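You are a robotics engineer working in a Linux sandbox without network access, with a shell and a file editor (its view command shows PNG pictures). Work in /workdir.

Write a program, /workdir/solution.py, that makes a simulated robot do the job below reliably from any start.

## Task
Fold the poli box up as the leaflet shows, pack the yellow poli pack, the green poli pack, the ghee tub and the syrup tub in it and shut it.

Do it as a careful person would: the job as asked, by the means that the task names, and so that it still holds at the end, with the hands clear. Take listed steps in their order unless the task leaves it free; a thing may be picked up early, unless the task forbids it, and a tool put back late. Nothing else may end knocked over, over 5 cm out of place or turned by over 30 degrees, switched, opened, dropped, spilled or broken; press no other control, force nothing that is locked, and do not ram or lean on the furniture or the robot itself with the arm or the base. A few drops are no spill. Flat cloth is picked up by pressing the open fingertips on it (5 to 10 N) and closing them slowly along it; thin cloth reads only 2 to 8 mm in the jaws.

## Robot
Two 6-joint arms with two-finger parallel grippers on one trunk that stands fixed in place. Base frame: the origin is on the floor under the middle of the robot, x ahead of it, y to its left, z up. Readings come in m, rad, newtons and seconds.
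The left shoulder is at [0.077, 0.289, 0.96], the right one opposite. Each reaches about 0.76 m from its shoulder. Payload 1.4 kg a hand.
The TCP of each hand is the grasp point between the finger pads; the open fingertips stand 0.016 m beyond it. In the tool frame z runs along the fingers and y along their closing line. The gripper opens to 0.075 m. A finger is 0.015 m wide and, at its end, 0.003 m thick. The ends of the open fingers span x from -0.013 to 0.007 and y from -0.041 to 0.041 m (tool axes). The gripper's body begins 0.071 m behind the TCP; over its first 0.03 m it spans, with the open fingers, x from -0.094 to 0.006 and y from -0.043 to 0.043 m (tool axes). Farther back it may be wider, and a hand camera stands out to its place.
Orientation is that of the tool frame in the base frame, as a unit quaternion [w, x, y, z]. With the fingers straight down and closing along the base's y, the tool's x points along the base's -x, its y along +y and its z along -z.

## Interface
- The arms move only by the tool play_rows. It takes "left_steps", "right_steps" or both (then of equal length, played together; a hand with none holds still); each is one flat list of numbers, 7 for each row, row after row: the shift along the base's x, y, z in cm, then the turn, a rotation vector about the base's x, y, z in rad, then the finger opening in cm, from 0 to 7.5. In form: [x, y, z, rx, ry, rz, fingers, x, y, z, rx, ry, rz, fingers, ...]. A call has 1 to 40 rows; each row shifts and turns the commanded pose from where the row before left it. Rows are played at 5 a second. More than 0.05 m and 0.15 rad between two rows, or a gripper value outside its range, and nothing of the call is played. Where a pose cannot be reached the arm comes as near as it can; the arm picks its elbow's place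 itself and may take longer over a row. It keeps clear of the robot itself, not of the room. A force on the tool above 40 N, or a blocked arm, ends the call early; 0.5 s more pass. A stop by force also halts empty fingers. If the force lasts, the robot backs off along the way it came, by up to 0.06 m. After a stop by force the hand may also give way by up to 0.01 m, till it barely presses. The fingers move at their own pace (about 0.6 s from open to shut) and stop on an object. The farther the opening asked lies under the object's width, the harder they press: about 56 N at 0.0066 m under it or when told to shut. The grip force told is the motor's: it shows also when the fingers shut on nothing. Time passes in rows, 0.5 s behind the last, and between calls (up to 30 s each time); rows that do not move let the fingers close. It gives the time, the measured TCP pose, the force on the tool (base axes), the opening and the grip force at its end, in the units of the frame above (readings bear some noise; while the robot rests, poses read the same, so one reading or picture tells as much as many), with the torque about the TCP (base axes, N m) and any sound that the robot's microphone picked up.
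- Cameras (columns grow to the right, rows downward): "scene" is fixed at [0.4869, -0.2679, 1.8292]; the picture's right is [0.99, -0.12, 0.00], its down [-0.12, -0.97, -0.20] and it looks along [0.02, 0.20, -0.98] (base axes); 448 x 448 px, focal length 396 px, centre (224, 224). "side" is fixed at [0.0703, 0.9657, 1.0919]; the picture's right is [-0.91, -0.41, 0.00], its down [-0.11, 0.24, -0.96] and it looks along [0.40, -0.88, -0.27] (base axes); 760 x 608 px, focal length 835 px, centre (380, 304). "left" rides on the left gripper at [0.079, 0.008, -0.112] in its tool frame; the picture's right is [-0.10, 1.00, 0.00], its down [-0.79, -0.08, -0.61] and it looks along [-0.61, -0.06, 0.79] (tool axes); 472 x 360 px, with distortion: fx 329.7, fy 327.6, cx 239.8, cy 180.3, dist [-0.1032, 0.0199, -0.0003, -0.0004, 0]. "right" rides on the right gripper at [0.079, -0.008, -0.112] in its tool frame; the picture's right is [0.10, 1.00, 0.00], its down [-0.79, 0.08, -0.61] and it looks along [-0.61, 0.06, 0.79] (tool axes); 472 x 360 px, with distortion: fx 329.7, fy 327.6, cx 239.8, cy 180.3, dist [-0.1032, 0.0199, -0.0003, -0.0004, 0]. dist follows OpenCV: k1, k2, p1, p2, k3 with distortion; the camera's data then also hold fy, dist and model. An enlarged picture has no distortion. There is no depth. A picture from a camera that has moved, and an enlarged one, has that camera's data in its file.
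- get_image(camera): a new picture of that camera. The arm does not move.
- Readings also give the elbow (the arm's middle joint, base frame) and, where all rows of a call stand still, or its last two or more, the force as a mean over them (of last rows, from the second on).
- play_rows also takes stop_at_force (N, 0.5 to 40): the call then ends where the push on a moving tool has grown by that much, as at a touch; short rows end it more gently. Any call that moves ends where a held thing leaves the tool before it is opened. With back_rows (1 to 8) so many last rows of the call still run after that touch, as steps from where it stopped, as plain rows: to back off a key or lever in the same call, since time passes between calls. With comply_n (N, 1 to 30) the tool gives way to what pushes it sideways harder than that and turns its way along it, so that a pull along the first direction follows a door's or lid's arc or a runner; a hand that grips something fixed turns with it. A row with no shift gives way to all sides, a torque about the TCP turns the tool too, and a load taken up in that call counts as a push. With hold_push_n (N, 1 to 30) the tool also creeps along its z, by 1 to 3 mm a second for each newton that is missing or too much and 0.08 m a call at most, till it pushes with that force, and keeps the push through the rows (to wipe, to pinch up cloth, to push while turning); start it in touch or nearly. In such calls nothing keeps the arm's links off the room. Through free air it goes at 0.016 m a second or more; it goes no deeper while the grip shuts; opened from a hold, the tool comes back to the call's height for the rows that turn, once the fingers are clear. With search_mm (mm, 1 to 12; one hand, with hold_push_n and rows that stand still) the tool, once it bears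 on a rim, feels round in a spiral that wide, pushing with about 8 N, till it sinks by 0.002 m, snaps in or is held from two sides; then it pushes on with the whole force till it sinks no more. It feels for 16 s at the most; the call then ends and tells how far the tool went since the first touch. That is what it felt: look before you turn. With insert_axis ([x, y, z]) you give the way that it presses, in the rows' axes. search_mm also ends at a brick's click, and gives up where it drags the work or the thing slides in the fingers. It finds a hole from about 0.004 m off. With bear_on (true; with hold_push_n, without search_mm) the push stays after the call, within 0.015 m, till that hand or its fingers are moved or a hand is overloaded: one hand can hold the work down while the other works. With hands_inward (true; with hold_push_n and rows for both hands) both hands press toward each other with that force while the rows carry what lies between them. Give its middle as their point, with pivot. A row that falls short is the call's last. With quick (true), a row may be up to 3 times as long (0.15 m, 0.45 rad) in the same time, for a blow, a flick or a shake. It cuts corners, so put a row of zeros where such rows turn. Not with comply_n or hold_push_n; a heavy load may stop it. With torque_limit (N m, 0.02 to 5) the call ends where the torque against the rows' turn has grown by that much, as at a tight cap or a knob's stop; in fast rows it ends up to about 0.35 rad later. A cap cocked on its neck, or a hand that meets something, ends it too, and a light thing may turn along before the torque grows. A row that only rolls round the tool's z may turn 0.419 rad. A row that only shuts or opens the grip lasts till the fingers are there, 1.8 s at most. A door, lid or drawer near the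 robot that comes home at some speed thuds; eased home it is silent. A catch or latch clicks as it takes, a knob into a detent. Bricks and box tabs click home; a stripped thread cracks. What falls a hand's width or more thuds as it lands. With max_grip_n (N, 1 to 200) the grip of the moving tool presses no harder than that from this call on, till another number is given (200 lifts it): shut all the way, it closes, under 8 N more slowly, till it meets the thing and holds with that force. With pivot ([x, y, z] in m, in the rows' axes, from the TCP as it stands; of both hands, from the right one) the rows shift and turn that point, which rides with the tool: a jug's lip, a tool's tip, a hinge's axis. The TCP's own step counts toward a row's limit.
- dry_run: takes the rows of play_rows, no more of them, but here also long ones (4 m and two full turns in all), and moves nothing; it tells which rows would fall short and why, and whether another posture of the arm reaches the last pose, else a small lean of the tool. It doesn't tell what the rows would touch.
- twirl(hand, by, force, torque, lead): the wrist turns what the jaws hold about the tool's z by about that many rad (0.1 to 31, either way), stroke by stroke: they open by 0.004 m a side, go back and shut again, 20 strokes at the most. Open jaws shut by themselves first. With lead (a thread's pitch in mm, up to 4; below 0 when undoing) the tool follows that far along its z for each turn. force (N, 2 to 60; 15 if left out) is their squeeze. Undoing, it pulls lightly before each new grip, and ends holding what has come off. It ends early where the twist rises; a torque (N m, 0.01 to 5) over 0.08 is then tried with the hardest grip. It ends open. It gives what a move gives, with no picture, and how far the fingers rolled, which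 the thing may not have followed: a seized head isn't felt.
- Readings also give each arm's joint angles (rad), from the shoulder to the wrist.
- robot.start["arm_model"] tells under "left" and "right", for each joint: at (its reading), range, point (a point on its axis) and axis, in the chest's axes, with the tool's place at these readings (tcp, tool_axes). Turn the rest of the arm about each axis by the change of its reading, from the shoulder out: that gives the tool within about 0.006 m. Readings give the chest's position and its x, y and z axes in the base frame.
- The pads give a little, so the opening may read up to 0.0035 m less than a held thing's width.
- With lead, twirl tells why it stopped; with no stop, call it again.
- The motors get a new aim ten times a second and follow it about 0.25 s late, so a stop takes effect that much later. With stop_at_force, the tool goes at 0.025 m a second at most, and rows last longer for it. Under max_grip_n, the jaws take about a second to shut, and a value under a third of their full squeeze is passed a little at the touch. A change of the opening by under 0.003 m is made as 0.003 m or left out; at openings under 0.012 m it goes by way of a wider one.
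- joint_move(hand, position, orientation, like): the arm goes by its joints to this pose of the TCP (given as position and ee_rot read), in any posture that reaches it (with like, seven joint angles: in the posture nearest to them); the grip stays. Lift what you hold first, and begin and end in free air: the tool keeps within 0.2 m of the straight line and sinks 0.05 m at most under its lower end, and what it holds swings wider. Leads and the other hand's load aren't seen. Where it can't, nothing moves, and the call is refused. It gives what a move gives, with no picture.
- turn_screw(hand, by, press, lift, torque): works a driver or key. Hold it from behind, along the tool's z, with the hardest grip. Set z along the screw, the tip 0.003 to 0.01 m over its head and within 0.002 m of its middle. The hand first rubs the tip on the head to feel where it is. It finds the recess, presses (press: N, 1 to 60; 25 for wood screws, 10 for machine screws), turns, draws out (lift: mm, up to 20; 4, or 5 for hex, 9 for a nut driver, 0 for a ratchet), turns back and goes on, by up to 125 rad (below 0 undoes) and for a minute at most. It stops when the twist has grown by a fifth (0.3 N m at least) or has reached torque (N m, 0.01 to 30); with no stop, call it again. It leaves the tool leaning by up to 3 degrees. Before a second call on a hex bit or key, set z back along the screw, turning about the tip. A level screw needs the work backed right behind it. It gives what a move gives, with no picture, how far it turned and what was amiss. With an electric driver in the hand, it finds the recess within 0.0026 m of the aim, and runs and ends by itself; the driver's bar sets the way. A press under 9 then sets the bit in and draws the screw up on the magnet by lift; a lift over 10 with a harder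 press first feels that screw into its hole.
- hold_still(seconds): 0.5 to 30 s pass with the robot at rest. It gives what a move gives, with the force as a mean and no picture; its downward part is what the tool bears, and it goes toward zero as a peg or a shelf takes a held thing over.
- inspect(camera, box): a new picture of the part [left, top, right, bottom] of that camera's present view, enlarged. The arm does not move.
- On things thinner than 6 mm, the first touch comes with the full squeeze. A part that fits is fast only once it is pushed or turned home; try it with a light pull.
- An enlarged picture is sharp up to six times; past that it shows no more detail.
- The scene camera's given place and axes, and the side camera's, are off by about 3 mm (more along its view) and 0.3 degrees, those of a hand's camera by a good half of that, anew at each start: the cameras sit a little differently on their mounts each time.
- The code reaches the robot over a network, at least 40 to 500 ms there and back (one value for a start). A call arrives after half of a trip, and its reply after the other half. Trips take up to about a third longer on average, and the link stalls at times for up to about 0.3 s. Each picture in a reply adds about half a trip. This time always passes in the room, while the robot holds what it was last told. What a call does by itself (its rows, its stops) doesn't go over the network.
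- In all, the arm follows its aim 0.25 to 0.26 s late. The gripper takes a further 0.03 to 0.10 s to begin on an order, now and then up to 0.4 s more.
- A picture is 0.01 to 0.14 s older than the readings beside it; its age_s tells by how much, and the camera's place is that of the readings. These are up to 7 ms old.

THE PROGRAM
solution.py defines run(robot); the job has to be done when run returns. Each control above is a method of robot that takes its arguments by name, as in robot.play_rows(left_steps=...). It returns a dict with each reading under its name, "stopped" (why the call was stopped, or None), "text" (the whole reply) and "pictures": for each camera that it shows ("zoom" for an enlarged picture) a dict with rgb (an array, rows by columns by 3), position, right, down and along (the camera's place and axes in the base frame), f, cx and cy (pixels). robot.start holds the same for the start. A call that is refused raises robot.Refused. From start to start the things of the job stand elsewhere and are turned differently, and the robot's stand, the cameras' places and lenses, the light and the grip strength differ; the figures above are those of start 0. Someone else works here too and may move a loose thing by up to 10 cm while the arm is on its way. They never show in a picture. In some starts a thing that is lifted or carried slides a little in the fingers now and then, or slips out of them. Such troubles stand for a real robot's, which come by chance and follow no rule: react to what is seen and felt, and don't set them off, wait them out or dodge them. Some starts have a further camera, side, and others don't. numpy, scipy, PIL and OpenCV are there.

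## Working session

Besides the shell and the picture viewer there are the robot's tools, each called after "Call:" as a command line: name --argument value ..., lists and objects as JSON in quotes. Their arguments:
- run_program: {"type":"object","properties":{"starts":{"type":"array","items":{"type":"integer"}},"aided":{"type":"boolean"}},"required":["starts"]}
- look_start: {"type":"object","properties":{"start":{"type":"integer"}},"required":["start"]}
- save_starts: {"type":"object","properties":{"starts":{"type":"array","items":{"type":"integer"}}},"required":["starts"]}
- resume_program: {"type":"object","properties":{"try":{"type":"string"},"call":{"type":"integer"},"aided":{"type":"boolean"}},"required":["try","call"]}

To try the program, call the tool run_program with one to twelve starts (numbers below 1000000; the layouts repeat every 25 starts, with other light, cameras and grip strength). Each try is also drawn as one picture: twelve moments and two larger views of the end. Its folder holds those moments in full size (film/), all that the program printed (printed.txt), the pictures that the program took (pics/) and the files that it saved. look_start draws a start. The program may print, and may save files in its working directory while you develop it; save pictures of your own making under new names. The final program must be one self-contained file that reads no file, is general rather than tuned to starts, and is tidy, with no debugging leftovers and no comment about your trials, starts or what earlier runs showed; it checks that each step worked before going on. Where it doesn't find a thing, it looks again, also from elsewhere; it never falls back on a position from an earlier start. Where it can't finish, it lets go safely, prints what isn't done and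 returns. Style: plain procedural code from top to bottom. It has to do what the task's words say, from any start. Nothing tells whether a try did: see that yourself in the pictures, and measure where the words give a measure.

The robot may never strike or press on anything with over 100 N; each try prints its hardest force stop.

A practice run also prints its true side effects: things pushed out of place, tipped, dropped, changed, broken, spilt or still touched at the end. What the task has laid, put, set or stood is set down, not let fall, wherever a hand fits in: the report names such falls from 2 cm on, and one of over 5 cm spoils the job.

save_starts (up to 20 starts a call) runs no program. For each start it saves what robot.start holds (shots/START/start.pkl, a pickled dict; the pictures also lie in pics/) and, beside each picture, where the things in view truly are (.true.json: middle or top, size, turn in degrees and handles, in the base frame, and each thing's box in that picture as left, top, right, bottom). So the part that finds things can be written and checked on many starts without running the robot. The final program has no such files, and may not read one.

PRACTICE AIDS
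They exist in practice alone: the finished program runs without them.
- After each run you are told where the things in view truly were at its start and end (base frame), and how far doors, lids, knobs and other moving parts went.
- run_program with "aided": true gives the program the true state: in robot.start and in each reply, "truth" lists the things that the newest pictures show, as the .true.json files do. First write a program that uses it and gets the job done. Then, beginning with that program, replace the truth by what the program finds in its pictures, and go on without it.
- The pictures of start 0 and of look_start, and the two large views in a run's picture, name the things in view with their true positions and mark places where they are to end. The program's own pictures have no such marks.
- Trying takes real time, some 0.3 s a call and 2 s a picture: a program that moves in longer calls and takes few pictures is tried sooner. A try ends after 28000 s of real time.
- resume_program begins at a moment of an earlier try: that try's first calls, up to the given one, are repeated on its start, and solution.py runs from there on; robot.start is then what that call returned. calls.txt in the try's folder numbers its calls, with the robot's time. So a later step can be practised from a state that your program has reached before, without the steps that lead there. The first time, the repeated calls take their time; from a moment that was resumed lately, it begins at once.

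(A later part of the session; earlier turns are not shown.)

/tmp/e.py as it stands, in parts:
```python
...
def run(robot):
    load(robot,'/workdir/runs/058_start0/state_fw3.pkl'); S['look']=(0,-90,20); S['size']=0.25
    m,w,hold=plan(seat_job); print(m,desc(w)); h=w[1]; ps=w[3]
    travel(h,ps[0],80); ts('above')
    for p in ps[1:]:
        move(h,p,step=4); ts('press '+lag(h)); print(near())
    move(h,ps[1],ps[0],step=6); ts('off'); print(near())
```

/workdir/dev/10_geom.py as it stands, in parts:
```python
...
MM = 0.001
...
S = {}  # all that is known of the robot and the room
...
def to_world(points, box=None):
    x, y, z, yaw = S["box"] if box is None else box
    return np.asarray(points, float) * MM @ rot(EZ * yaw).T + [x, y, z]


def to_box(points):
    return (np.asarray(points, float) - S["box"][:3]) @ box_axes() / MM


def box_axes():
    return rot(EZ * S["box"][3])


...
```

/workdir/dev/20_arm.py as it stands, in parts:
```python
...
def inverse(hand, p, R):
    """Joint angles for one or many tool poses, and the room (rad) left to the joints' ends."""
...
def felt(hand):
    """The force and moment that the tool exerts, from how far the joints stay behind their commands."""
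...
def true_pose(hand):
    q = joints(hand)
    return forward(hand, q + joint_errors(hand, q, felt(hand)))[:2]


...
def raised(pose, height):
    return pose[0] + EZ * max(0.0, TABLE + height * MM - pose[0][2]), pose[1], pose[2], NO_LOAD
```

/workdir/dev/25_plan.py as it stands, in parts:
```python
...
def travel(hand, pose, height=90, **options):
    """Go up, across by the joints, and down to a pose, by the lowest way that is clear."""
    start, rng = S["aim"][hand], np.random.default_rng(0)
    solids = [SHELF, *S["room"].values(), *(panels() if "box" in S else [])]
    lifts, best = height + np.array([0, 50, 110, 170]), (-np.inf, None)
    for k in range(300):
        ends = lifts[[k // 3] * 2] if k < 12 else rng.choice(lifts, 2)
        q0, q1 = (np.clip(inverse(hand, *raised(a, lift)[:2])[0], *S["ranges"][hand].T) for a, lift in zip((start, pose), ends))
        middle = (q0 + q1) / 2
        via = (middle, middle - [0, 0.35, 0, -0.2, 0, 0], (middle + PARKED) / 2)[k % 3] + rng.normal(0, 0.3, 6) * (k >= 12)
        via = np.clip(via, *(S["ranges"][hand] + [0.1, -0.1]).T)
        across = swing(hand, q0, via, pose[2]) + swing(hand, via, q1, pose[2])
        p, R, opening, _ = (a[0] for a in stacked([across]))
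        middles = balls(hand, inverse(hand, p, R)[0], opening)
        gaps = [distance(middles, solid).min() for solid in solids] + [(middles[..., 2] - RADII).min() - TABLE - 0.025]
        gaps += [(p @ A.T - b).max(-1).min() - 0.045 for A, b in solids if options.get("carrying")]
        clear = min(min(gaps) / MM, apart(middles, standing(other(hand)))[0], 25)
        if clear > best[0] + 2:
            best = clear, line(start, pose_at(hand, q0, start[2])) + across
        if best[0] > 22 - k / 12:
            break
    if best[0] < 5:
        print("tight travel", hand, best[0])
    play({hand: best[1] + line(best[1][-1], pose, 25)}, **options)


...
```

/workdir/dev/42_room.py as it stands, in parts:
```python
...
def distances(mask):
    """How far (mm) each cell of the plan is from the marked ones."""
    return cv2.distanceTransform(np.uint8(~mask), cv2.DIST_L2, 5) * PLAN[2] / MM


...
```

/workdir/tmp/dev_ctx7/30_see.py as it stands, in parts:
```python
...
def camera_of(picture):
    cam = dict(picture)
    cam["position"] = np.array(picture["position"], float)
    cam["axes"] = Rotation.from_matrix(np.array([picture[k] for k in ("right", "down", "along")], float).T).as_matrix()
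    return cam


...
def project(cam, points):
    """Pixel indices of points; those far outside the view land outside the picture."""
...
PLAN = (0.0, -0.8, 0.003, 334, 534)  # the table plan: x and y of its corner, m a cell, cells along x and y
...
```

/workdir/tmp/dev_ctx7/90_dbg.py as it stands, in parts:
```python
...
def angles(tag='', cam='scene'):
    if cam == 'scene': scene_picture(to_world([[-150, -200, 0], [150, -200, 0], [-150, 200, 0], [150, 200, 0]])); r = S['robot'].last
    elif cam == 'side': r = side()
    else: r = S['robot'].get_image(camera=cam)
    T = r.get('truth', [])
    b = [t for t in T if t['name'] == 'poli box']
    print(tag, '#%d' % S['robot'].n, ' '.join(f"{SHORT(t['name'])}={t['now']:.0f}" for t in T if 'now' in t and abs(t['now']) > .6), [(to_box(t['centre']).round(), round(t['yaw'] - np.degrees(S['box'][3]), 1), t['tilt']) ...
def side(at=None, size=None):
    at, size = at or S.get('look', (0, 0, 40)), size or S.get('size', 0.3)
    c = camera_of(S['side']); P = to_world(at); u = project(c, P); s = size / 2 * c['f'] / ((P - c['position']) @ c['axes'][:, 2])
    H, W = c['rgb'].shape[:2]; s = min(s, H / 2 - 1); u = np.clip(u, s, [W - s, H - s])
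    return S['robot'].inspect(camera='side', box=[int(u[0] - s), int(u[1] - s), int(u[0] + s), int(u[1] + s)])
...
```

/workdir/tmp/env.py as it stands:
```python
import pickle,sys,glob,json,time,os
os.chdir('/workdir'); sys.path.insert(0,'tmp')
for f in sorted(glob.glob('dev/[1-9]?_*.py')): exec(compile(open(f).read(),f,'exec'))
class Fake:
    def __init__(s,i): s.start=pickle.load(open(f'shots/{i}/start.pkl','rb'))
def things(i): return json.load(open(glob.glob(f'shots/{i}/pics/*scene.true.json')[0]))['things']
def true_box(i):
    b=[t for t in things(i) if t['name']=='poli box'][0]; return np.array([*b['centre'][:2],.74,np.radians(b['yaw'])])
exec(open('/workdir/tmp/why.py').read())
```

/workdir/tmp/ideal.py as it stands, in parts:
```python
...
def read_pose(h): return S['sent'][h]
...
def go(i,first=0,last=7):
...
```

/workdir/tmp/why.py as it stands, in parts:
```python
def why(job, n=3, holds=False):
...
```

```bash
cd /workdir; cat dev/60_pack.py dev/65_shut.py dev/90_dbg.py; cat tmp/ideal.py
```

```text
# ---------------------------------------------------------------- packing

GRIP_HEIGHT = 10.0  # of the fingertips above the bottom of what they hold
TILTS = (-25, -14, 0, 14, 28)


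def pick_options(name, hands=HANDS):
    half, options = GOODS[name][0], []
    for tilt in TILTS:
        for yaw, sway in [(y, s) for y in (0, 180) for s in (-9, 0, 9)] if half is PACK else [(y, 0) for y in range(0, 360, 30)]:
            axes = turn(EZ, yaw) @ turn(EX, sway) @ turn(EY, tilt) @ DOWN
            grip = on_thing(S["goods"][name], EZ * GRIP_HEIGHT, axes, 2 * half[1] + 20)
            options += [(abs(tilt) / 4 + abs(sway), hand, [raised(grip, 95), grip], tilt) for hand in hands]
    return options


def goal(name, quarter):
    """Where a thing is to lie, with the rows in the box turned by so many right angles."""
    return np.r_[to_world(turn(EZ, 90 * quarter) @ [*GOODS[name][1], CARD]), S["box"][3] + quarter * np.pi / 2]


def place_options(name, quarters, hands=HANDS, tilts=TILTS):
    half, options = GOODS[name][0], []
    for tilt in tilts:
        for quarter in quarters:
            for yaw in (0, 180) if half is PACK else (90, 270):
                axes = turn(EZ, yaw) @ turn(EY, max(tilt, -18)) @ DOWN
                grip = on_thing(goal(name, quarter), EZ * GRIP_HEIGHT, axes, 2 * half[1] + 7)
                options += [(0, hand, [raised(grip, 95), grip], (tilt, quarter)) for hand in hands]
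    return options


def others(name):
    return [solid(pose, GOODS[k][0]) for k, pose in S["goods"].items() if k != name]


def pack_plan(name):
    """The merit of the best way to take a thing and lay it in the box, and the two options."""
    picks, places = rank(pick_options(name), panels() + others(name), enough=10), rank(place_options(name, S["quarters"]), panels(), enough=4)
    pairs = [(a[0] + b[0], a[1], b[1]) for a in picks for b in places if a[1][1] == b[1][1] and a[1][3] == b[1][3][0]]
    return max(pairs, key=lambda pair: pair[0], default=(-np.inf, None, None))


def spread(poses, merits, count):
    """Indices of the best poses that lie well apart."""
    merits, chosen = merits.copy(), []
    while len(chosen) < count and np.isfinite(merits.max()):
        chosen.append(merits.argmax())
        merits[np.linalg.norm((poses - poses[chosen[-1]]) * WAY, axis=1) < 0.035] = -np.inf
    return np.array(chosen, int)


def bring_together(names):
    """Slide the box and the tray to where one hand can take the things of these names from the one to the other."""
    def picking(trays, hand):
        merits = np.array([rough_merits(pick_options(k, [hand]), S["tray"], trays, [], others(k), 10) if carrier(k) == "tray"
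                           else np.zeros(len(trays)) for k in names])
        return merits[0] + np.maximum(merits[1:], -12).sum(0) / 2

    boxes, box_ways, box_route = ways("box")
    trays, tray_ways, _ = ways("tray", distances(np.zeros(PLAN[3:], bool)).clip(0, 999))
    boxes, box_ways, trays, tray_ways = boxes[::3], box_ways[::3], trays[::3], tray_ways[::3]
    boxes, box_ways = np.vstack([S["box"], boxes]), np.r_[0, box_ways + 0.15]
    low = shape_of("box")
    best = (-np.inf, None, None)
    for hand in HANDS:
        placing = np.max([np.min([rough_merits(place_options(k, [quarter], [hand], (-14, 0)), S["box"], boxes, [], panels(), 4)
                                  for k in names], 0) for quarter in S["quarters"]], 0) * 2 - 15 * box_ways
        taking = picking(trays, hand) - 15 * tray_ways
        chosen = spread(trays, taking, 250)
        for k in spread(boxes, placing, 250) if len(chosen) else []:
            points = to_world(low[low[:, 2] < 70], boxes[k])[:, None] - trays[chosen, :3]
            c, s = np.cos(trays[chosen, 3]), np.sin(trays[chosen, 3])
            gaps = np.maximum(np.abs(points[..., 0] * c + points[..., 1] * s) / MM - TRAY[0],
                              np.abs(points[..., 1] * c - points[..., 0] * s) / MM - TRAY[1]).min(0)
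            total = np.where(gaps > 16, placing[k] + taking[chosen] + np.minimum(gaps, 40) / 8, -np.inf)
            best = max(best, (total.max(), boxes[k], hand), key=lambda entry: entry[0])
    if best[1] is None:
        raise Setback("no hand can reach both the box and the " + names[0])
    slide("box", box_route(best[1]))
    trays, lengths, route = ways("tray")
    start, best, merits = S["tray"], (pack_plan(names[0])[0], S["tray"]), picking(trays, best[2]) - 15 * lengths
    for k in spread(trays, merits, 25):
        shift("tray", trays[k])
        merit = pack_plan(names[0])[0]
        shift("tray", start)
        if merit > best[0] + 2:
            best = merit, trays[k]
        if best[0] > 2:
            break
    slide("tray", route(best[1]))


def pack_one(name, pick, place):
    hand, (above, grip) = pick[1:3]
    travel(hand, above)
    move(hand, grip, step=8)
    play({hand: [(*grip[:2], 0.0, NO_LOAD)] * 7}, max_grip_n=12)
    move(hand, (*above[:2], 0.0, NO_LOAD), step=10, carrying=True)
    if abs(gap(hand) - 2 * GOODS[name][0][1]) > 6:
        raise Setback("the " + name + " is not in the hand")
    above, grip = place[2]
    travel(hand, (*above[:2], 0.0, NO_LOAD), 100, carrying=True)
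    move(hand, (*grip[:2], 0.0, NO_LOAD), step=6, carrying=True)
    play({hand: [grip] * 3}, max_grip_n=200)
    move(hand, above, step=8)
    S["goods"][name], S["quarters"] = goal(name, place[3][1]), [place[3][1]]
    park(hand)


def pack_goods():
    for _ in range(12):
        left = [name for name in GOODS if name not in S["packed"]]
        if not left:
            return
        print("packing the", left[0])
        try:
            if pack_plan(left[0])[0] < 0:
                bring_together(left)
            merit, pick, place = pack_plan(left[0])
            print("  merit %.0f" % merit, desc(pick), desc(place))
            if pick:
                pack_one(left[0], pick, place)
        except Setback as reason:
            print("setback:", reason)
            let_go()
        look_at("goods")
        S["packed"] = [name for name in GOODS if carrier(name) == "box"]
    raise Trouble("the " + left[0] + " is not packed")


# ---------------------------------------------------------------- shutting

def shut_stroke(x, flip, lean, side):
    """The open fingers straddle the lid's end: the rear one draws the lid down, the front one tucks the flap in."""
    rest = S["angles"]["back wall"] + S["angles"]["lid"]

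    def pose(total, length, pitch, off=0.0, down=0.0, tuck=0.0):
        point, normal = on_lid(x, length, lid_state(total))
        axes = turn(EX, pitch) @ turn(EY, side) @ facing(EY, flip)
        tip = point - normal * (off + 1.5)
        held = tool(tip, axes, 75, (0, flip * 39, TIP), normal * down)
        return (*held[:3], held[3] + exerting(held, tip - 78 * flip * axes[:, 1], np.cross(EX, -normal) * -tuck)[3])

    draw = []
    for total in np.linspace(rest, 160, 8):
        pitch = np.interp(total, (rest, 160), (lean, -2))
        overhang = np.radians(max(0.0, pitch + 90 - total))
        draw.append(pose(total, np.interp(total, (110, 160), (183 - 24 * np.cos(overhang), 150)), pitch, 24 * np.sin(overhang), 0.5))
    start = (draw[0][0] + box_axes()[:, 1] * 0.035, *draw[0][1:])
    tuck = [pose(160, 129, -2, down=2), pose(160, 116, 0, down=2, tuck=7), pose(160, 104, 2, down=2, tuck=11), pose(165, 104, 7, down=2, tuck=11),
            pose(170, 104, 12, down=2, tuck=11)]
    press = [pose(171, 112, 10, down=3), pose(171, 132, 2, down=4), pose(176, 132, 0, down=6), pose(180, 132, 0, down=8)]
    return [start] + draw, tuck, press


def backing_options():
    options = []
    for x in (-30, 0, 30):
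        for lean in (0, 8, 16):
            for side in (-25, 0, 25):
                for roll in (-30, 0, 30, 150, 180, 210):
                    axes = turn(EX, -lean) @ turn(EY, side) @ turn(EZ, roll) @ DOWN
                    pose = tool((x, 103, 38), axes, 0, force=-EY * 10)
                    options += [(max(0, lean - 8) + abs(side) / 8 + (roll % 180 > 0), hand, [pose], (0, 1, 3)) for hand in HANDS]
    return options


def shut_job():
    works = []
    for x in (-30, 0, 30):
        for flip in (-1, 1):
            for lean in (0, 18, 35):
                for side in (-20, 0, 20):
                    draw, tuck, press = strokes = shut_stroke(x, flip, lean, side)
                    works += [(lean / 6 + abs(side) / 2 + abs(x) / 15, hand, [draw[0], draw[3], draw[5], *tuck[::2], press[-1]], strokes) for hand in HANDS]
    rest = S["angles"]["back wall"] + S["angles"]["lid"]
    return works, [], backing_options(), [], *[lid_state(a) for a in np.linspace(rest, 180, 5)]


def shut_lid(name, hand, strokes, hold):
    draw, tuck, press = strokes
    backing = (*hold[2][0][:3], NO_LOAD)
    behind = (backing[0] + box_axes()[:, 1] * 0.02, *backing[1:])
    travel(hand, draw[0], 200)
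    move(hand, *draw[1:], step=10)
    S["angles"].update(lid_state(160))
    travel(other(hand), behind, 110)
    move(other(hand), backing, step=5)
    work(hand, tuck + press, hold)
    move(hand, (*press[-1][:3], NO_LOAD), raised(press[-1], 110), step=6)
    move(other(hand), backing, behind, step=5)
    return {"back wall": 89.0, "lid": 92.0, "lid flap": 87.0}


def shut_box():
    for _ in range(4):
        attempt(shut_job, shut_lid, (*BACK, "lid flap"))
        if S["angles"]["back wall"] + S["angles"]["lid"] > 170:
            return
    raise Trouble("the lid does not stay shut")


def tray_home():
    """Put the tray back where it stood; if the box is in the way, slide that off first."""
    def off(poses):
        return np.linalg.norm((poses - S["home"]) * WAY, axis=-1)

    for _ in range(4):
        if off(S["tray"]) < 0.018:
            return
        try:
            trays, _, route = ways("tray")
            if off(trays).min() > 0.025:
                boxes, lengths, route = ways("box")
                lane = distances(fill([footprint(S["tray"] + (S["home"] - S["tray"]) * s, TRAY) for s in np.linspace(0, 1, 9)]))
                room = np.minimum(lane[cells(placed(shape_of("box"), boxes))].min(1), 25)
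                slide("box", route(boxes[(room - 30 * lengths).argmax()]))
            else:
                slide("tray", np.vstack([route(S["home"])[:-1], S["home"]]))
        except Setback as reason:
            print("setback:", reason)
            let_go()
            look_at("box")
            look_at("tray")
    if off(S["tray"]) > 0.04:
        raise Trouble("the tray is not back in its place")

import pickle, time
np.set_printoptions(precision=1, suppress=True, linewidth=200)
LOG = []
def dump(): pickle.dump(LOG, open('log.pkl', 'wb'))
class Counter:
    def __init__(s, r, n=0): s.r = r; s.n = n; s.start = getattr(r, "start", None); s.Refused = getattr(r, "Refused", None)
    def __getattr__(s, k):
        def f(**kw):
            s.n += 1
            s.last = getattr(s.r, k)(**kw)
            odd = [l for l in s.last['text'].split('\n') if l and not l.startswith(('left_', 'right_', 'chest', 't:', 'left joints', 'right joints'))]
            if odd and k in ('play_rows', 'hold_still'): print('   >>', s.n, [l[:140] for l in odd])
            if k == 'play_rows' and not s.last['stopped'] and 'out of reach' not in s.last['text']:
                for h in HANDS:
                    LOG.append((h, s.n, h + '_steps' in kw, S['sent'][h], S['lead'][h], S['aim'][h], joints(h, s.last), s.last[h + '_position'], s.last[h + '_ee_rot'], s.last[h + '_wrist_force'], s.last[h + '_moment']))
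            return s.last
        return f
def save(tag):
    print('SAVED', tag, 'call', S['robot'].n)
    pickle.dump(({k: v for k, v in S.items() if k != 'robot'}, S['robot'].n), open(f'state_{tag}.pkl', 'wb'))
def load(robot, path):
    d, n = pickle.load(open(path, 'rb')); S.update(d); S.setdefault('room', {}); S.setdefault('unsure', set()); S.setdefault('angles', dict.fromkeys(PANELS, 0.0)); S['robot'] = Counter(robot, n)
SHORT = lambda n: ''.join(w[0] for w in n.split()[2:]).upper()
def angles(tag='', cam='scene'):
    if cam == 'scene': scene_picture(to_world([[-150, -200, 0], [150, -200, 0], [-150, 200, 0], [150, 200, 0]])); r = S['robot'].last
    elif cam == 'side': r = side()
    else: r = S['robot'].get_image(camera=cam)
    T = r.get('truth', [])
    b = [t for t in T if t['name'] == 'poli box']
    print(tag, '#%d' % S['robot'].n, ' '.join(f"{SHORT(t['name'])}={t['now']:.0f}" for t in T if 'now' in t and abs(t['now']) > .6), [(to_box(t['centre']).round(), round(t['yaw'] - np.degrees(S['box'][3]), 1), t['tilt']) for t in b])
def side(at=None, size=None):
    at, size = at or S.get('look', (0, 0, 40)), size or S.get('size', 0.3)
    c = camera_of(S['side']); P = to_world(at); u = project(c, P); s = size / 2 * c['f'] / ((P - c['position']) @ c['axes'][:, 2])
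    H, W = c['rgb'].shape[:2]; s = min(s, H / 2 - 1); u = np.clip(u, s, [W - s, H - s])
    return S['robot'].inspect(camera='side', box=[int(u[0] - s), int(u[1] - s), int(u[0] + s), int(u[1] + s)])
def show(h, tag=''):
    p, R = true_pose(h)[:2]; a = S['aim'][h]; B = box_axes()
    print(tag, h[0], 'tip', to_box(p + R[:, 2] * TIP * MM), 'lag', (p - a[0]) @ B / MM, 'rot', np.degrees(rotvec(R @ a[1].T)) @ B, 'F', felt(h)[:3] @ B, 'gap %.1f' % (S['reply'][h + '_finger_gap'] / MM), S['reply']['stopped'] or '', [l for l in S['reply']['text'].split('\n') if 'sound' in l or 'click' in l or 'short' in l] or '')
def setup(robot):
    begin(Counter(robot)); S['room'] = {}; S['angles'] = dict.fromkeys(PANELS, 0.0); S['side'] = robot.start['pictures'].get('side')
    S['flat edges'] = flat_edges(); S['sights'] = []; S['cal']['scene'] = np.zeros(6)
    first = camera_of(robot.start['pictures']['scene']); first['hidden'] = robot_mask(first, robot.start)
    retract()
    S['scene'] = scene_picture(); S['scene']['hidden'] = robot_mask(S['scene'], S['reply'])
    S['box'], score = find_blank(S['scene'], TABLE); S['first'] = first
    read_room([first, S['scene']])
    S['traypic'] = scene_picture(S['tray'][0] + np.array([(1, 1, 0), (1, -1, 0), (-1, 1, 0), (-1, -1, 0)]) * 0.15)
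    sight_blank(scene_picture(to_world([[-150, -210, 0], [150, -210, 0], [-150, 370, 0], [150, 370, 0]])), 12)
    solve_calibration()
    for h in HANDS:
        calibrate(h, 6); park(h)
    print(S['box'] * [1000, 1000, 1000, 57.296], score)
    save('cal')
def tips(h, t=''):
    p, R = true_pose(h)[:2]; g = S['reply'][h + '_finger_gap'] / MM
    print(t, 'tips', to_box(p + R @ [0, -g / 2, 16] * MM), to_box(p + R @ [0, g / 2, 16] * MM), 'F', felt(h)[:3] @ box_axes(), 'gap %.1f grip %.1f' % (g, S['reply'][h + '_finger_force']), S['reply']['stopped'] or '')
def truth(cam='scene'):
    if cam == 'scene': scene_picture(to_world([[-150, -200, 0], [150, -200, 0], [-150, 200, 0], [150, 200, 0]])); r = S['robot'].last
    elif cam == 'side': r = side()
    else: r = S['robot'].get_image(camera=cam)
    return r.get('truth', [])
def tsync(tag='', cam='side'):
    T = truth(cam); b = [t for t in T if t['name'] == 'poli box']
    if b:
        v = np.r_[b[0]['centre'][:2], 0, np.radians(b[0]['yaw'])]
        if 'toff' not in S: S['toff'] = S['box'] - v
        old = S['box'].copy(); S['box'] = v + S['toff']
        d = (S['box'] - old) * [1000, 1000, 1000, 57.3]
    print(tag, '#%d' % S['robot'].n, ' '.join(f"{SHORT(t['name'])}={t['now']:.0f}" for t in T if 'now' in t and t['name'][9:] in PANELS and abs(t['now'] - S['angles'][t['name'][9:]]) > .9), ('moved', d[[0, 1, 3]].round().tolist(), 'tilt', b[0]['tilt']) if b and (np.abs(d).max() > 1.1 or b[0]['tilt']) else '')
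    return {t['name'][9:]: t['now'] for t in T if 'now' in t}
def fp(panel, p, **ang):
    A = {n: 0.0 for n in PANELS}; A.update({k.replace('_', ' '): v for k, v in ang.items()})
    R, t = panel_frames(A)[panel]; return R @ np.array(p, float) + t
def check(h, poses, tag=''):
    r = [inverse(h, *p[:2])[1] for p in poses]
    if min(r) < 0.02: print('ROOM', tag, h, np.round(r, 2).tolist())
def desc(o):
    if o is None: return None
    p,R=o[2][min(1,len(o[2])-1)][:2]; q=inverse(o[1],p,R)[0]
    return '%s c%.0f %s t%d r%d'%(o[1][0],o[0],to_box(p+R[:,2]*.016).round().astype(int).tolist(),np.degrees(np.arccos(-R[2,2])),np.degrees(q[5]))
def ts(tag='', cam=None):
    r = tsync(tag, cam or ('side' if S.get('side') else 'scene')); S['angles'].update({k: v for k, v in r.items() if k in PANELS}); return r
def lag(h):
    p, R = true_pose(h)[:2]; a = S['aim'][h]; B = box_axes()
    return 'lag %s F %s' % (((p + R[:, 2] * .016 - a[0] - a[1][:, 2] * .016) @ B / MM).round().astype(int), (felt(h)[:3] @ B).round().astype(int))
def do_ear(name):
    m, w, hold = ready(lambda: ear_job(name)); print(name, m, desc(w), desc(hold)); h = w[1]; come, fold, back, go = w[3]
    take_hold(hold); travel(h, come[0], 80); move(h, come[1], step=8); play({h: [come[2]] * 4}); ts('  g%.1f' % gap(h))
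    move(h, *fold, step=10); ts('  ' + lag(h)); move(h, *back, step=10); play({h: [go[0]] * 3}); move(h, go[1], step=12)
    S['angles'][name] = 84
    park(h); park(hold[1]); ts('rest'); ts('rest', 'scene')
def drag1(h, d):
    hold = rank([o for o in holds_at([(0, 0, 0)], 9) if o[1] == h], panels())[0][1]; take_hold(hold); p = S['aim'][h]
    move(h, loaded((p[0] + np.r_[d, 0] * MM, *p[1:]), np.r_[unit(d) * 3.2, -9]), step=12); move(h, (*S['aim'][h][:3], NO_LOAD)); park(h); ts('dragged')
def do_pry(name):
    m, w, _ = ready(lambda: pry_job(name)); h = w[1]; down, lift, away = w[3]; print('pry', name, round(m), desc(w))
    travel(h, down[0], 70); move(h, *down[1:], step=6)
    play({h: [(p, R, 0.0, f) for p, R, _, f in lift]}, max_grip_n=14); print('  gap %.1f grip %.1f' % (gap(h), S['reply'][h + '_finger_force']))
    S['aim'][h] = (*S['aim'][h][:2], gap(h), S['aim'][h][3])
    move(h, *away, step=10, max_grip_n=200); park(h); ts('  rest')
def do_side(name):
    m, w, hold = ready(lambda: side_job(name)); print(name, round(m), desc(w), desc(hold)); h = w[1]; stroke = w[3]
    take_hold(hold); travel(h, stroke[0], 60)
    for part in (stroke[:7], stroke[7:11], stroke[11:16]):
        bad = work(h, part, hold); ts('  ' + lag(h))
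        if bad: raise Trouble(bad)
    work(h, stroke[16:], hold, 8)
    park(h); park(hold[1]); ts('rest')
def steps(h, poses, hold, n=1, step=5.0):
    for k in range(0, len(poses), n):
        bad = work(h, poses[k:k + n], hold, step); p, R = true_pose(h)[:2]
        ts('  %d %s g%.0f/%.0f' % (k, lag(h), gap(h), S['aim'][h][2]))
        if bad: raise Trouble(bad)
def bx(b): return np.round(b * [1000, 1000, 0, 57.3])[[0, 1, 3]].astype(int).tolist()
def ready(job, good=52):
    r = plan(job)
    for k in range(2):
        if r[0] < good - 25 * k:
            m, box, option = best_station(job); print('station %.0f %.0f' % (r[0], m), box is not None and bx(box), desc(option))
            if m > r[0] + 4:
                drag(option, S['box'], box); S['box']=box; park(option[1]); ts('  dragged', 'scene'); r = plan(job)
    return r
def room(i):
    r = pickle.load(open('/workdir/tmp/rooms.pkl', 'rb'))[i]; S.update({k: r[k] for k in ('room', 'free', 'top', 'tray')})
def near(): 
    T=truth('side' if S.get('side') else 'scene'); return ' '.join(f"{SHORT(t['name'])}={t['now']:.0f}" for t in T if 'now' in t)
def goto(x,y,yaw):
    box=np.array([x*MM,y*MM,S['box'][2],np.radians(yaw)]); o=plan(lambda: drag_job(box))[1]; drag(o,S['box'],box); S['box']=box; park(o[1]); ts('  dragged','scene')
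def do_roll(name,job,end,dwell=0.5):
    m, w, hold = ready(job); print(name, round(m), desc(w), desc(hold)); h = w[1]; come, fold, back, go = w[3]
    take_hold(hold); travel(h, come[0], 80); move(h, come[1], step=8); play({h: [come[2]] * 4}); ts('  g%.1f' % gap(h))
    move(h, *fold, step=10); S['robot'].hold_still(seconds=dwell); ts('  g%.1f ' % gap(h) + lag(h)); move(h, *back, step=10); play({h: [go[0]] * 3}); ts('  open'); move(h, go[1], step=12)
    S['angles'][name]=springs_back_to(end); ts('  off')
    park(h); park(hold[1]); ts('rest')
def goods_truth():
    r=S['robot'].get_image(camera='scene'); S.setdefault('goods',{}); T=[t for t in r['truth'] if t['name'] in('poli pack','ghee tub','syrup tub')]
    for t in T:
        v=np.r_[t['centre'],np.radians(t['yaw'])]+S['toff']*[1,1,0,1]; v[2]-=t['size'][2]/2; n=t['name']
        if n=='poli pack':
            pk=[a for a in T if a['name']=='poli pack']; tb=[np.array(a['centre']) for a in T if a['name']!='poli pack']
            if 'yellow poli pack' in S['goods'] and S.get('gmode'): n=min(('yellow poli pack','green poli pack'),key=lambda k:np.linalg.norm(S['goods'][k][:2]-v[:2]))
            else: n='yellow poli pack' if t is max(pk,key=lambda a:np.linalg.norm(np.array(a['centre'])-np.mean(tb,0))) else 'green poli pack'
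        S['goods'][n]=v
    print('  goods',{k[:2]:(to_box(v[:3]).round().tolist(),round(np.degrees(v[3]-S['box'][3]))) for k,v in S['goods'].items()},[t.get('tilt') for t in T])
def do_pack(name):
    m,pick,place=pack_plan(name); print(name,m,desc(pick),desc(place),pick[3],place[3]); h=pick[1]; S['quarters']=[place[3][1]]
    S['gmode']=1; above,grip=pick[2]; travel(h,above); f0=felt(h); move(h,grip,step=8); play({h:[(*grip[:2],0.,NO_LOAD)]*7},max_grip_n=12); print('  gap %.1f grip %.1f'%(gap(h),S['reply'][h+'_finger_force']))
    move(h,(*above[:2],0.,NO_LOAD),step=10); print('  gap %.1f'%gap(h),lag(h),felt(h)[:3],f0[:3])
    above,grip=place[2]; travel(h,(*above[:2],0.,NO_LOAD),110); move(h,(*grip[:2],0.,NO_LOAD),step=6); print('  down',lag(h))
    play({h:[grip]*3},max_grip_n=200); move(h,above,step=8); S['goods'][name]=goal(name,place[3][1]); park(h); goods_truth()
def tray_to(x,y,yaw):
    t=np.array([x*MM,y*MM,S['box'][2],np.radians(yaw)]); b=S['room'].pop('tray'); r=rank(rim_options(t),panels()); print('tray',r[0][0],desc(r[0][1])); S['room']['tray']=b
    drag(r[0][1],S['tray'],t); set_tray(t); park(r[0][1][1])
    for k,v in S['goods'].items(): pass
exec(open('/workdir/tmp/env.py').read())
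import traceback
def look_at(name,names=()): pass
def setup_ideal(i):
    f=Fake(i); begin(f); S['box']=true_box(i); c=camera_of(f.start['pictures']['scene']); c['hidden']=robot_mask(c,f.start); cams=[c]
    g=sorted(glob.glob(f'runs/053_start{i}/state_cal.pkl'))
    if g:
        d=pickle.load(open(g[-1],'rb'))[0]
        if 'first' in d: cams.append(d['scene'])
    read_room(cams); T=things(i)
    pk=[t for t in T if t['name']=='poli pack']; tb=[t for t in T if 'tub' in t['name']]
    tr=[t for t in T if t['name']=='order tray']
    if tr: S['tray']=np.r_[tr[0]['centre'][:2],.74,np.radians(tr[0]['yaw']+90*(tr[0]['size'][1]>tr[0]['size'][0]))]
    S['home']=S['tray'].copy()
    if len(pk)==2 and len(tb)==2:
        pk.sort(key=lambda a:-np.linalg.norm(np.array(a['centre'])-np.mean([t['centre'] for t in tb],0)))
        for n,t in zip(list(GOODS)[:2]+[t['name'] for t in tb],pk+tb): S['goods'][n]=np.r_[t['centre'][:2],.744,np.radians(t['yaw'])]
    else:
        print('goods guessed'); sg=1 if (rot(EZ*S['tray'][3])@EX)[0]>0 else -1
        for n,(x,y) in zip(GOODS,((85,0),(0,0),(-82,45),(-82,-45))): S['goods'][n]=np.r_[to_world((sg*x,y,4),S['tray']),S['tray'][3]+np.pi/2]
    for h in HANDS: S['aim'][h]=pose_at(h,PARKED,75.)
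    class R:
        def hold_still(s,**k): return S['reply']
    S['robot']=R(); S['unsure']=set(); S['clicks']=2; S['rows']=0
def play(paths,carrying=False,**o):
    S['rows']+=max(map(len,paths.values()))
    B={}
    for h,path in paths.items():
        p,R,op,load=(a[0] for a in stacked([path])); q,room=inverse(h,p,R); B[h]=balls(h,q,op); fn=traceback.extract_stack()[-2:-6:-1]
        where='/'.join(f.name for f in fn)
        if room.min()<0.005: print('   !! reach',h,where,int(room.argmin()),len(path),np.degrees(q[room.argmin()]).round())
        for n,sol in {'shelf':SHELF,**S['room']}.items():
            d=distance(B[h],sol).min()/MM
            if d<-2: print('   !! hit',n,h,where,round(d))
        S['aim'][h]=path[-1]
    for h in HANDS: B.setdefault(h,standing(h)[0])
    n=max(len(b) for b in B.values()); a,b=(B[h][np.minimum(np.arange(n),len(B[h])-1)][:,BIG_BALLS] for h in HANDS)
    d=(np.linalg.norm(a[:,:,None]-b[:,None],axis=-1)-RADII[BIG_BALLS][:,None]-RADII[BIG_BALLS]).min()/MM
    if d<-2: print('   !! arms',where,round(d))
def gap(h):
    n=traceback.extract_stack()[-2].name
    return {'roll_wall':8.5,'pack_one':44,'pry':55}.get(n,2.)
def read_pose(h): return S['sent'][h]
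def dump_state(i,tag): pickle.dump({k:v for k,v in S.items() if k not in('robot','reply')},open(f'tmp/ideal/{i}_{tag}.pkl','wb'))
STAGES=['fold_sides','fold_ears','fold_front','fold_lid','pack_goods','shut_box','tray_home']
def go(i,first=0,last=7):
    setup_ideal(i)
    if first: S.update(pickle.load(open(f'tmp/ideal/{i}_{first}.pkl','rb')))
    print('=== layout',i,bx(S['box']),bx(S['tray']))
    for k in range(first,last):
        t=time.time()
        try: globals()[STAGES[k]]()
        except Trouble as e: print('TROUBLE',e); return
        print('--',STAGES[k],'%.0fs'%(time.time()-t),'rows',S['rows'],flush=True); dump_state(i,k+1)
    print('DONE',i)
if __name__=='__main__' and len(sys.argv)>3:
    for i in sys.argv[3:]:
        sys.stdout=open(f'tmp/ideal/{i}.txt','w',buffering=1)
        try: go(int(i),int(sys.argv[1]),int(sys.argv[2]))
        except Exception: traceback.print_exc(file=sys.stdout)
```

```bash
cd /workdir; cp dev/90_dbg.py tmp/90_dbg_old.py
python3 - <<'E'
import re
s=open('dev/90_dbg.py').read()
head=s[:s.index('def angles(')]
keep=head+'''def side(at=None, size=None):
    at, size = at or S.get('look', (0, 0, 40)), size or S.get('size', 0.3)
    c = camera_of(S['side']); P = to_world(at); u = project(c, P); s = size / 2 * c['f'] / ((P - c['position']) @ c['axes'][:, 2])
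    H, W = c['rgb'].shape[:2]; s = min(s, H / 2 - 1); u = np.clip(u, s, [W - s, H - s])
    return S['robot'].inspect(camera='side', box=[int(u[0] - s), int(u[1] - s), int(u[0] + s), int(u[1] + s)])
def desc(o):
    if o is None: return None
    p,R=o[2][min(1,len(o[2])-1)][:2]; q=inverse(o[1],p,R)[0]
    return '%s c%.0f %s t%d r%d'%(o[1][0],o[0],to_box(p+R[:,2]*.016).round().astype(int).tolist(),np.degrees(np.arccos(-R[2,2])),np.degrees(q[5]))
def lag(h):
    p, R = true_pose(h)[:2]; a = S['aim'][h]; B = box_axes()
    return 'lag %s F %s' % (((p + R[:, 2] * .016 - a[0] - a[1][:, 2] * .016) @ B / MM).round().astype(int), (felt(h)[:3] @ B).round().astype(int))
def bx(b): return np.round(b * [1000, 1000, 0, 57.3])[[0, 1, 3]].astype(int).tolist()
'''
open('dev/90_dbg.py','w').write(keep)
s=open('tmp/env.py').read().replace("exec(open('/workdir/tmp/why.py').read())\n","")
open('tmp/env.py','w').write(s)
s=open('tmp/ideal.py').read().replace("def read_pose(h): return S['sent'][h]","_rp=read_pose\ndef read_pose(h): return S['sent'][h] if h in S['sent'] else _rp(h)")
open('tmp/ideal.py','w').write(s)
E
cat tmp/why.py | head -30; mkdir -p tmp/ideal; export OMP_NUM_THREADS=1; time python3 tmp/ideal.py 0 7 0; cat tmp/ideal/0.txt
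```

```text
def why(job, n=3, holds=False):
    J=job(); works,solids=(J[2],J[3]) if holds else J[:2]
    if len(J)>4: print(' room',elbow_room(S['box'][None],swept(J[4:])), [ (k,round(((placed(swept(J[4:]),S['box'][None])@A.T-b).max(-1).min()/MM))) for k,(A,b) in {'shelf':SHELF,**S['room']}.items()])
    out=[]
    for o in works:
        hand=o[1]; p,R,opening,load=stacked([o[2]])
        q, room = inverse(hand, p, R)
        command = q + (jacobian(hand, q) @ load[..., None])[..., 0] / STIFFNESS
        room = np.minimum(room, np.minimum(command - S["ranges"][hand][:, 0], S["ranges"][hand][:, 1] - command).min(-1))
        middles, sent = balls(hand, q, opening), balls(hand, command, opening)
        g={'joint':np.minimum((room-.03)*.25,(room>.03)-.5),'table':np.delete(middles[..., 2] - RADII, TIP_BALLS, -1).min(-1) - TABLE + 0.012,'offset':2 * (0.1 - np.linalg.norm(forward(hand, command)[0] - p, axis=-1)),'shelf':np.minimum(distance(middles,SHELF),distance(sent,SHELF)-.012)}
        g.update({k:distance(middles,v) for k,v in S['room'].items()}); g.update({'s%d'%k:distance(middles,v) for k,v in enumerate(solids)})
        ua = middles[..., UPPER + 1:, :]
        own = np.linalg.norm(middles[..., FRONT_BALLS, None, :] - ua[..., None, :, :], axis=-1).min(-1)
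        g['own']=(own - RADII[FRONT_BALLS]).min(-1) - 0.05
        bad=sorted([(round(v.min()/MM),k,int(v.argmin())) for k,v in g.items()])[:3]
        out.append((-(sum(min(b[0],0) for b in bad)+.01*bad[0][0]),desc(o),bad,np.degrees(q[0,bad[0][2] if bad[0][2]<q.shape[1] else 0]).round().astype(int).tolist()))
    for o in sorted(out,key=lambda e:e[0])[:n]: print('  ',*o[1:])
def trial(tag,job,**after):
    t=time.time(); r=plan(job); 
    if r[0]<52:
        m,b,o=best_station(job); print(tag,'here %.0f station %.0f'%(r[0],m),b is not None and bx(b),desc(o))
        if b is not None and m>r[0]: S['box']=b; r=plan(job)
    print(tag,'%.0f'%r[0],desc(r[1]),desc(r[2]),'%.1fs'%(time.time()-t)); S['angles'].update({k.replace('_',' '):v for k,v in after.items()})
def at(x,y,yaw): S['box']=np.array([x*MM,y*MM,TABLE,np.radians(yaw)])
def scan(tag,job,boxes):
    b0=S['box'].copy(); out=[]
    for b in boxes:
        at(*b); r=plan(job); out.append('%s:%s'%(b,'%.0f%s'%(r[0],r[1][1][0]) if r[1] else '-'))
    S['box']=b0; print(tag,' '.join(out).replace(', ',','))
=== layout 0 [373, 90, 49] [608, -147, 34]
pry right side
  merit 70 l c0 [112, 0, 1] t3 r-22 None
lift_side right side
  merit 50 l c1 [99, -35, 20] t14 r-23 r c10 [-35, -55, 8] t46 r84
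pry left side
  merit 68 l c2 [-112, -55, 1] t3 r9 None
lift_side left side
sliding the tray to [ 668. -287.  114.]
sliding the box to [393.  70.  29.]
  merit 30 r c11 [-100, 40, 23] t33 r103 l c7 [15, 85, 7] t35 r71
-- fold_sides 104s rows 848
roll_ear right back ear
  merit 69 l c0 [103, 134, 31] t1 r-60 r c1 [-60, -180, 5] t0 r0
roll_ear left front ear
  merit 69 r c0 [-101, -125, 31] t1 r104 l c1 [60, 190, 5] t0 r0
roll_ear right front ear
sliding the box to [353.  30.  19.]
  merit 69 r c0 [103, -134, 31] t1 r-90 l c1 [60, 190, 5] t0 r0
roll_ear left back ear
sliding the box to [493.  30.  49.]
  merit 68 r c0 [-101, 125, 31] t1 r-97 l c2 [60, 260, 5] t0 r39
-- fold_ears 15s rows 1762
lift_wall front wall
sliding the box to [413.  30.  39.]
  merit 64 r c3 [6, -161, 3] t10 r-14 l c3 [0, 10, 7] t35 r0
roll_wall front wall
  merit 59 r c7 [6, -150, 71] t26 r-13 l c4 [0, 35, 7] t35 r0
seat_tabs front wall
  merit 58 r c0 [0, -92, 52] t0 r78 None
-- fold_front 6s rows 2363
tilt_box back wall
sliding the box to [473.  10.  39.]
   !! reach left travel/park/slide/ready 1 30 [46. 68. 25. 88. 90. -5.]
  merit 69 r c0 [-93, -10, 23] t34 r-105 None
push_lid back wall
sliding the box to [453. -50.  19.]
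  merit 50 l c2 [0, 314, 130] t19 r56 r c2 [0, -50, 6] t21 r-5
roll_wing left lid wing
sliding the box to [493. -10.  99.]
   !! reach right travel/park/slide/ready 1 29 [23. 70. 20. 88. 90. 14.]
  merit 67 r c2 [-119, 217, 156] t34 r100 l c1 [50, 20, 5] t0 r-41
   !! reach left travel/park/attempt/fold_lid 6 39 [ 37.  73.  14.  88.  90. -42.]
roll_wing right lid wing
sliding the box to [493. -10.  79.]
  merit 68 l c2 [119, 217, 156] t34 r101 r c0 [-50, 20, 5] t0 r0
   !! reach right travel/park/attempt/fold_lid 6 34 [31. 73. 14. 88. 90.  0.]
roll_flap lid flap
  merit 55 r c7 [-40, 246, 197] t49 r-24 l c3 [0, -20, 6] t21 r41
-- fold_lid 82s rows 3606
packing the yellow poli pack
  merit 8 r c6 [-170, -176, 14] t25 r-15 r c0 [0, 50, 13] t18 r-40
   !! reach right travel/pack_one/pack_goods/go 1 21 [  8.  71.  14.  71.  83. -16.]
packing the green poli pack
sliding the box to [393.  90.  19.]
sliding the tray to [ 488. -167.  134.]
  merit 10 r c4 [5, -270, 14] t14 r-26 r c0 [0, -4, 13] t14 r29
packing the ghee tub
  merit 10 r c4 [1, -367, 14] t14 r-38 r c0 [36, -54, 13] t14 r-66
   !! reach right travel/pack_one/pack_goods/go 23 27 [ 42.  70.  14.  88.  77. -66.]
   !! reach right travel/park/pack_one/pack_goods 0 38 [ 42.  72.  14.  88.  77. -66.]
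packing the syrup tub
  merit 14 r c0 [82, -327, 14] t0 r112 r c0 [-36, -54, 13] t0 r-58
   !! reach right travel/pack_one/pack_goods/go 1 37 [  7.  71.  14.  88.  90. 112.]
-- pack_goods 8s rows 4327
shut_lid back wall
sliding the tray to [ 668. -287.  134.]
sliding the box to [393. 110. 149.]
  merit 51 l c10 [0, 97, 202] t20 r13 r c3 [-30, 103, 38] t26 r57
   !! reach left travel/shut_lid/attempt/shut_box 28 35 [ 63.  39.  34.  88. 100.  30.]
-- shut_box 48s rows 4757
sliding the tray to [ 608. -147.   34.]
-- tray_home 1s rows 4957
DONE 0dev/42_room.py:44: RuntimeWarning: overflow encountered in divide
  return cv2.distanceTransform(np.uint8(~mask), cv2.DIST_L2, 5) * PLAN[2] / MM

real	4m24.336s
user	4m15.662s
sys	0m5.165s
```

```bash
cd /workdir; python3 - <<'E'
s=open('dev/25_plan.py').read()
s=s.replace('''        q0, q1 = (np.clip(inverse(hand, *raised(a, lift)[:2])[0], *S["ranges"][hand].T) for a, lift in zip((start, pose), ends))
''','''        q0, q1 = (np.clip(inverse(hand, *raised(a, lift)[:2])[0], low, high) for a, lift in zip((start, pose), ends))
''')
s=s.replace('''        via = np.clip(via, *(S["ranges"][hand] + [0.1, -0.1]).T)
''','''        via = np.clip(via, low + 0.06, high - 0.06)
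''')
s=s.replace('''    start, rng = S["aim"][hand], np.random.default_rng(0)
''','''    start, rng = S["aim"][hand], np.random.default_rng(0)
    low, high = S["ranges"][hand][:, 0] + [0.04, 0.04, 0.42, 0.04, 0.04, 0.04], S["ranges"][hand][:, 1] - 0.04
''')
open('dev/25_plan.py','w').write(s)
s=open('dev/42_room.py').read()
s=s.replace("cv2.distanceTransform(np.uint8(~mask), cv2.DIST_L2, 5) * PLAN[2] / MM","np.minimum(cv2.distanceTransform(np.uint8(~mask), cv2.DIST_L2, 5), 300) * PLAN[2] / MM")
open('dev/42_room.py','w').write(s)
s=open('dev/60_pack.py').read()
s=s.replace("distances(np.zeros(PLAN[3:], bool)).clip(0, 999)","np.full(PLAN[3:], 900.0)")
open('dev/60_pack.py','w').write(s)
E
export OMP_NUM_THREADS=1; cat > tmp/prof.py <<'E'
import sys; sys.argv=sys.argv[:1]
exec(open('/workdir/tmp/ideal.py').read())
import cProfile,pstats
cProfile.run('go(0,0,1)','tmp/prof.out'); pstats.Stats('tmp/prof.out').sort_stats('cumtime').print_stats(32)
E
python3 tmp/prof.py 2>&1 | cut -c1-150 | tail -50
```

```text
pry left side
  merit 68 l c2 [-112, -55, 1] t3 r9 None
lift_side left side
sliding the tray to [ 668. -287.  114.]
sliding the box to [393.  70.  29.]
  merit 30 r c11 [-100, 40, 23] t33 r103 l c7 [15, 85, 7] t35 r71
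-- fold_sides 123s rows 848
DONE 0
Sun Dec 27 10:27:34 2026    tmp/prof.out

         50492111 function calls (50489897 primitive calls) in 124.425 seconds

   Ordered by: cumulative time
   List reduced from 630 to 32 due to restriction <32>

   ncalls  tottime  percall  cumtime  percall filename:lineno(function)
        1    0.000    0.000  124.425  124.425 {built-in method builtins.exec}
        1    0.000    0.000  124.425  124.425 <string>:1(<module>)
        1    0.001    0.001  124.425  124.425 <string>:47(go)
        1    0.000    0.000  122.893  122.893 dev/52_pry.py:89(fold_sides)
        4    0.000    0.000  120.835   30.209 dev/50_fold.py:87(attempt)
        4    0.021    0.005  120.541   30.135 dev/45_slide.py:202(ready)
        4    0.334    0.083  114.144   28.536 dev/45_slide.py:166(best_station)
      121    0.016    0.000   99.574    0.823 dev/25_plan.py:134(plan)
      123    0.087    0.001   49.154    0.400 dev/52_pry.py:58(side_job)
      121    0.001    0.000   48.337    0.399 dev/52_pry.py:93(<lambda>)
      119    0.430    0.004   33.658    0.283 dev/25_plan.py:114(choose)
     1187   28.545    0.024   32.682    0.028 dev/25_plan.py:96(apart)
   301120    3.342    0.000   28.551    0.000 dev/20_arm.py:179(tool)
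     1042    1.836    0.002   25.787    0.025 dev/25_plan.py:80(assess)
     6150    0.470    0.000   24.491    0.004 dev/52_pry.py:36(side_stroke)
      123    1.937    0.016   23.699    0.193 dev/50_fold.py:34(holds_at)
    91169   23.479    0.000   23.479    0.000 {method 'reduce' of 'numpy.ufunc' objects}
   123000    2.330    0.000   22.937    0.000 dev/52_pry.py:42(pose)
      242    0.156    0.001   18.151    0.075 dev/25_plan.py:103(rank)
    12925    4.471    0.000   17.833    0.001 dev/25_plan.py:71(distance)
    16351    0.044    0.000   16.243    0.001 {method 'max' of 'numpy.ndarray' objects}
      954    0.589    0.001   12.389    0.013 dev/45_slide.py:65(along)
        6    0.051    0.009   12.323    2.054 dev/45_slide.py:80(rough_merits)
  1659815    1.034    0.000   11.765    0.000 dev/10_geom.py:31(rot)
  1659815   10.428    0.000   10.428    0.000 {Rodrigues}
  1047406    2.656    0.000   10.060    0.000 dev/10_geom.py:35(turn)
        6    0.065    0.011    8.295    1.383 dev/45_slide.py:34(ways)
      186    2.603    0.014    8.153    0.044 dev/42_room.py:180(elbow_room)
```

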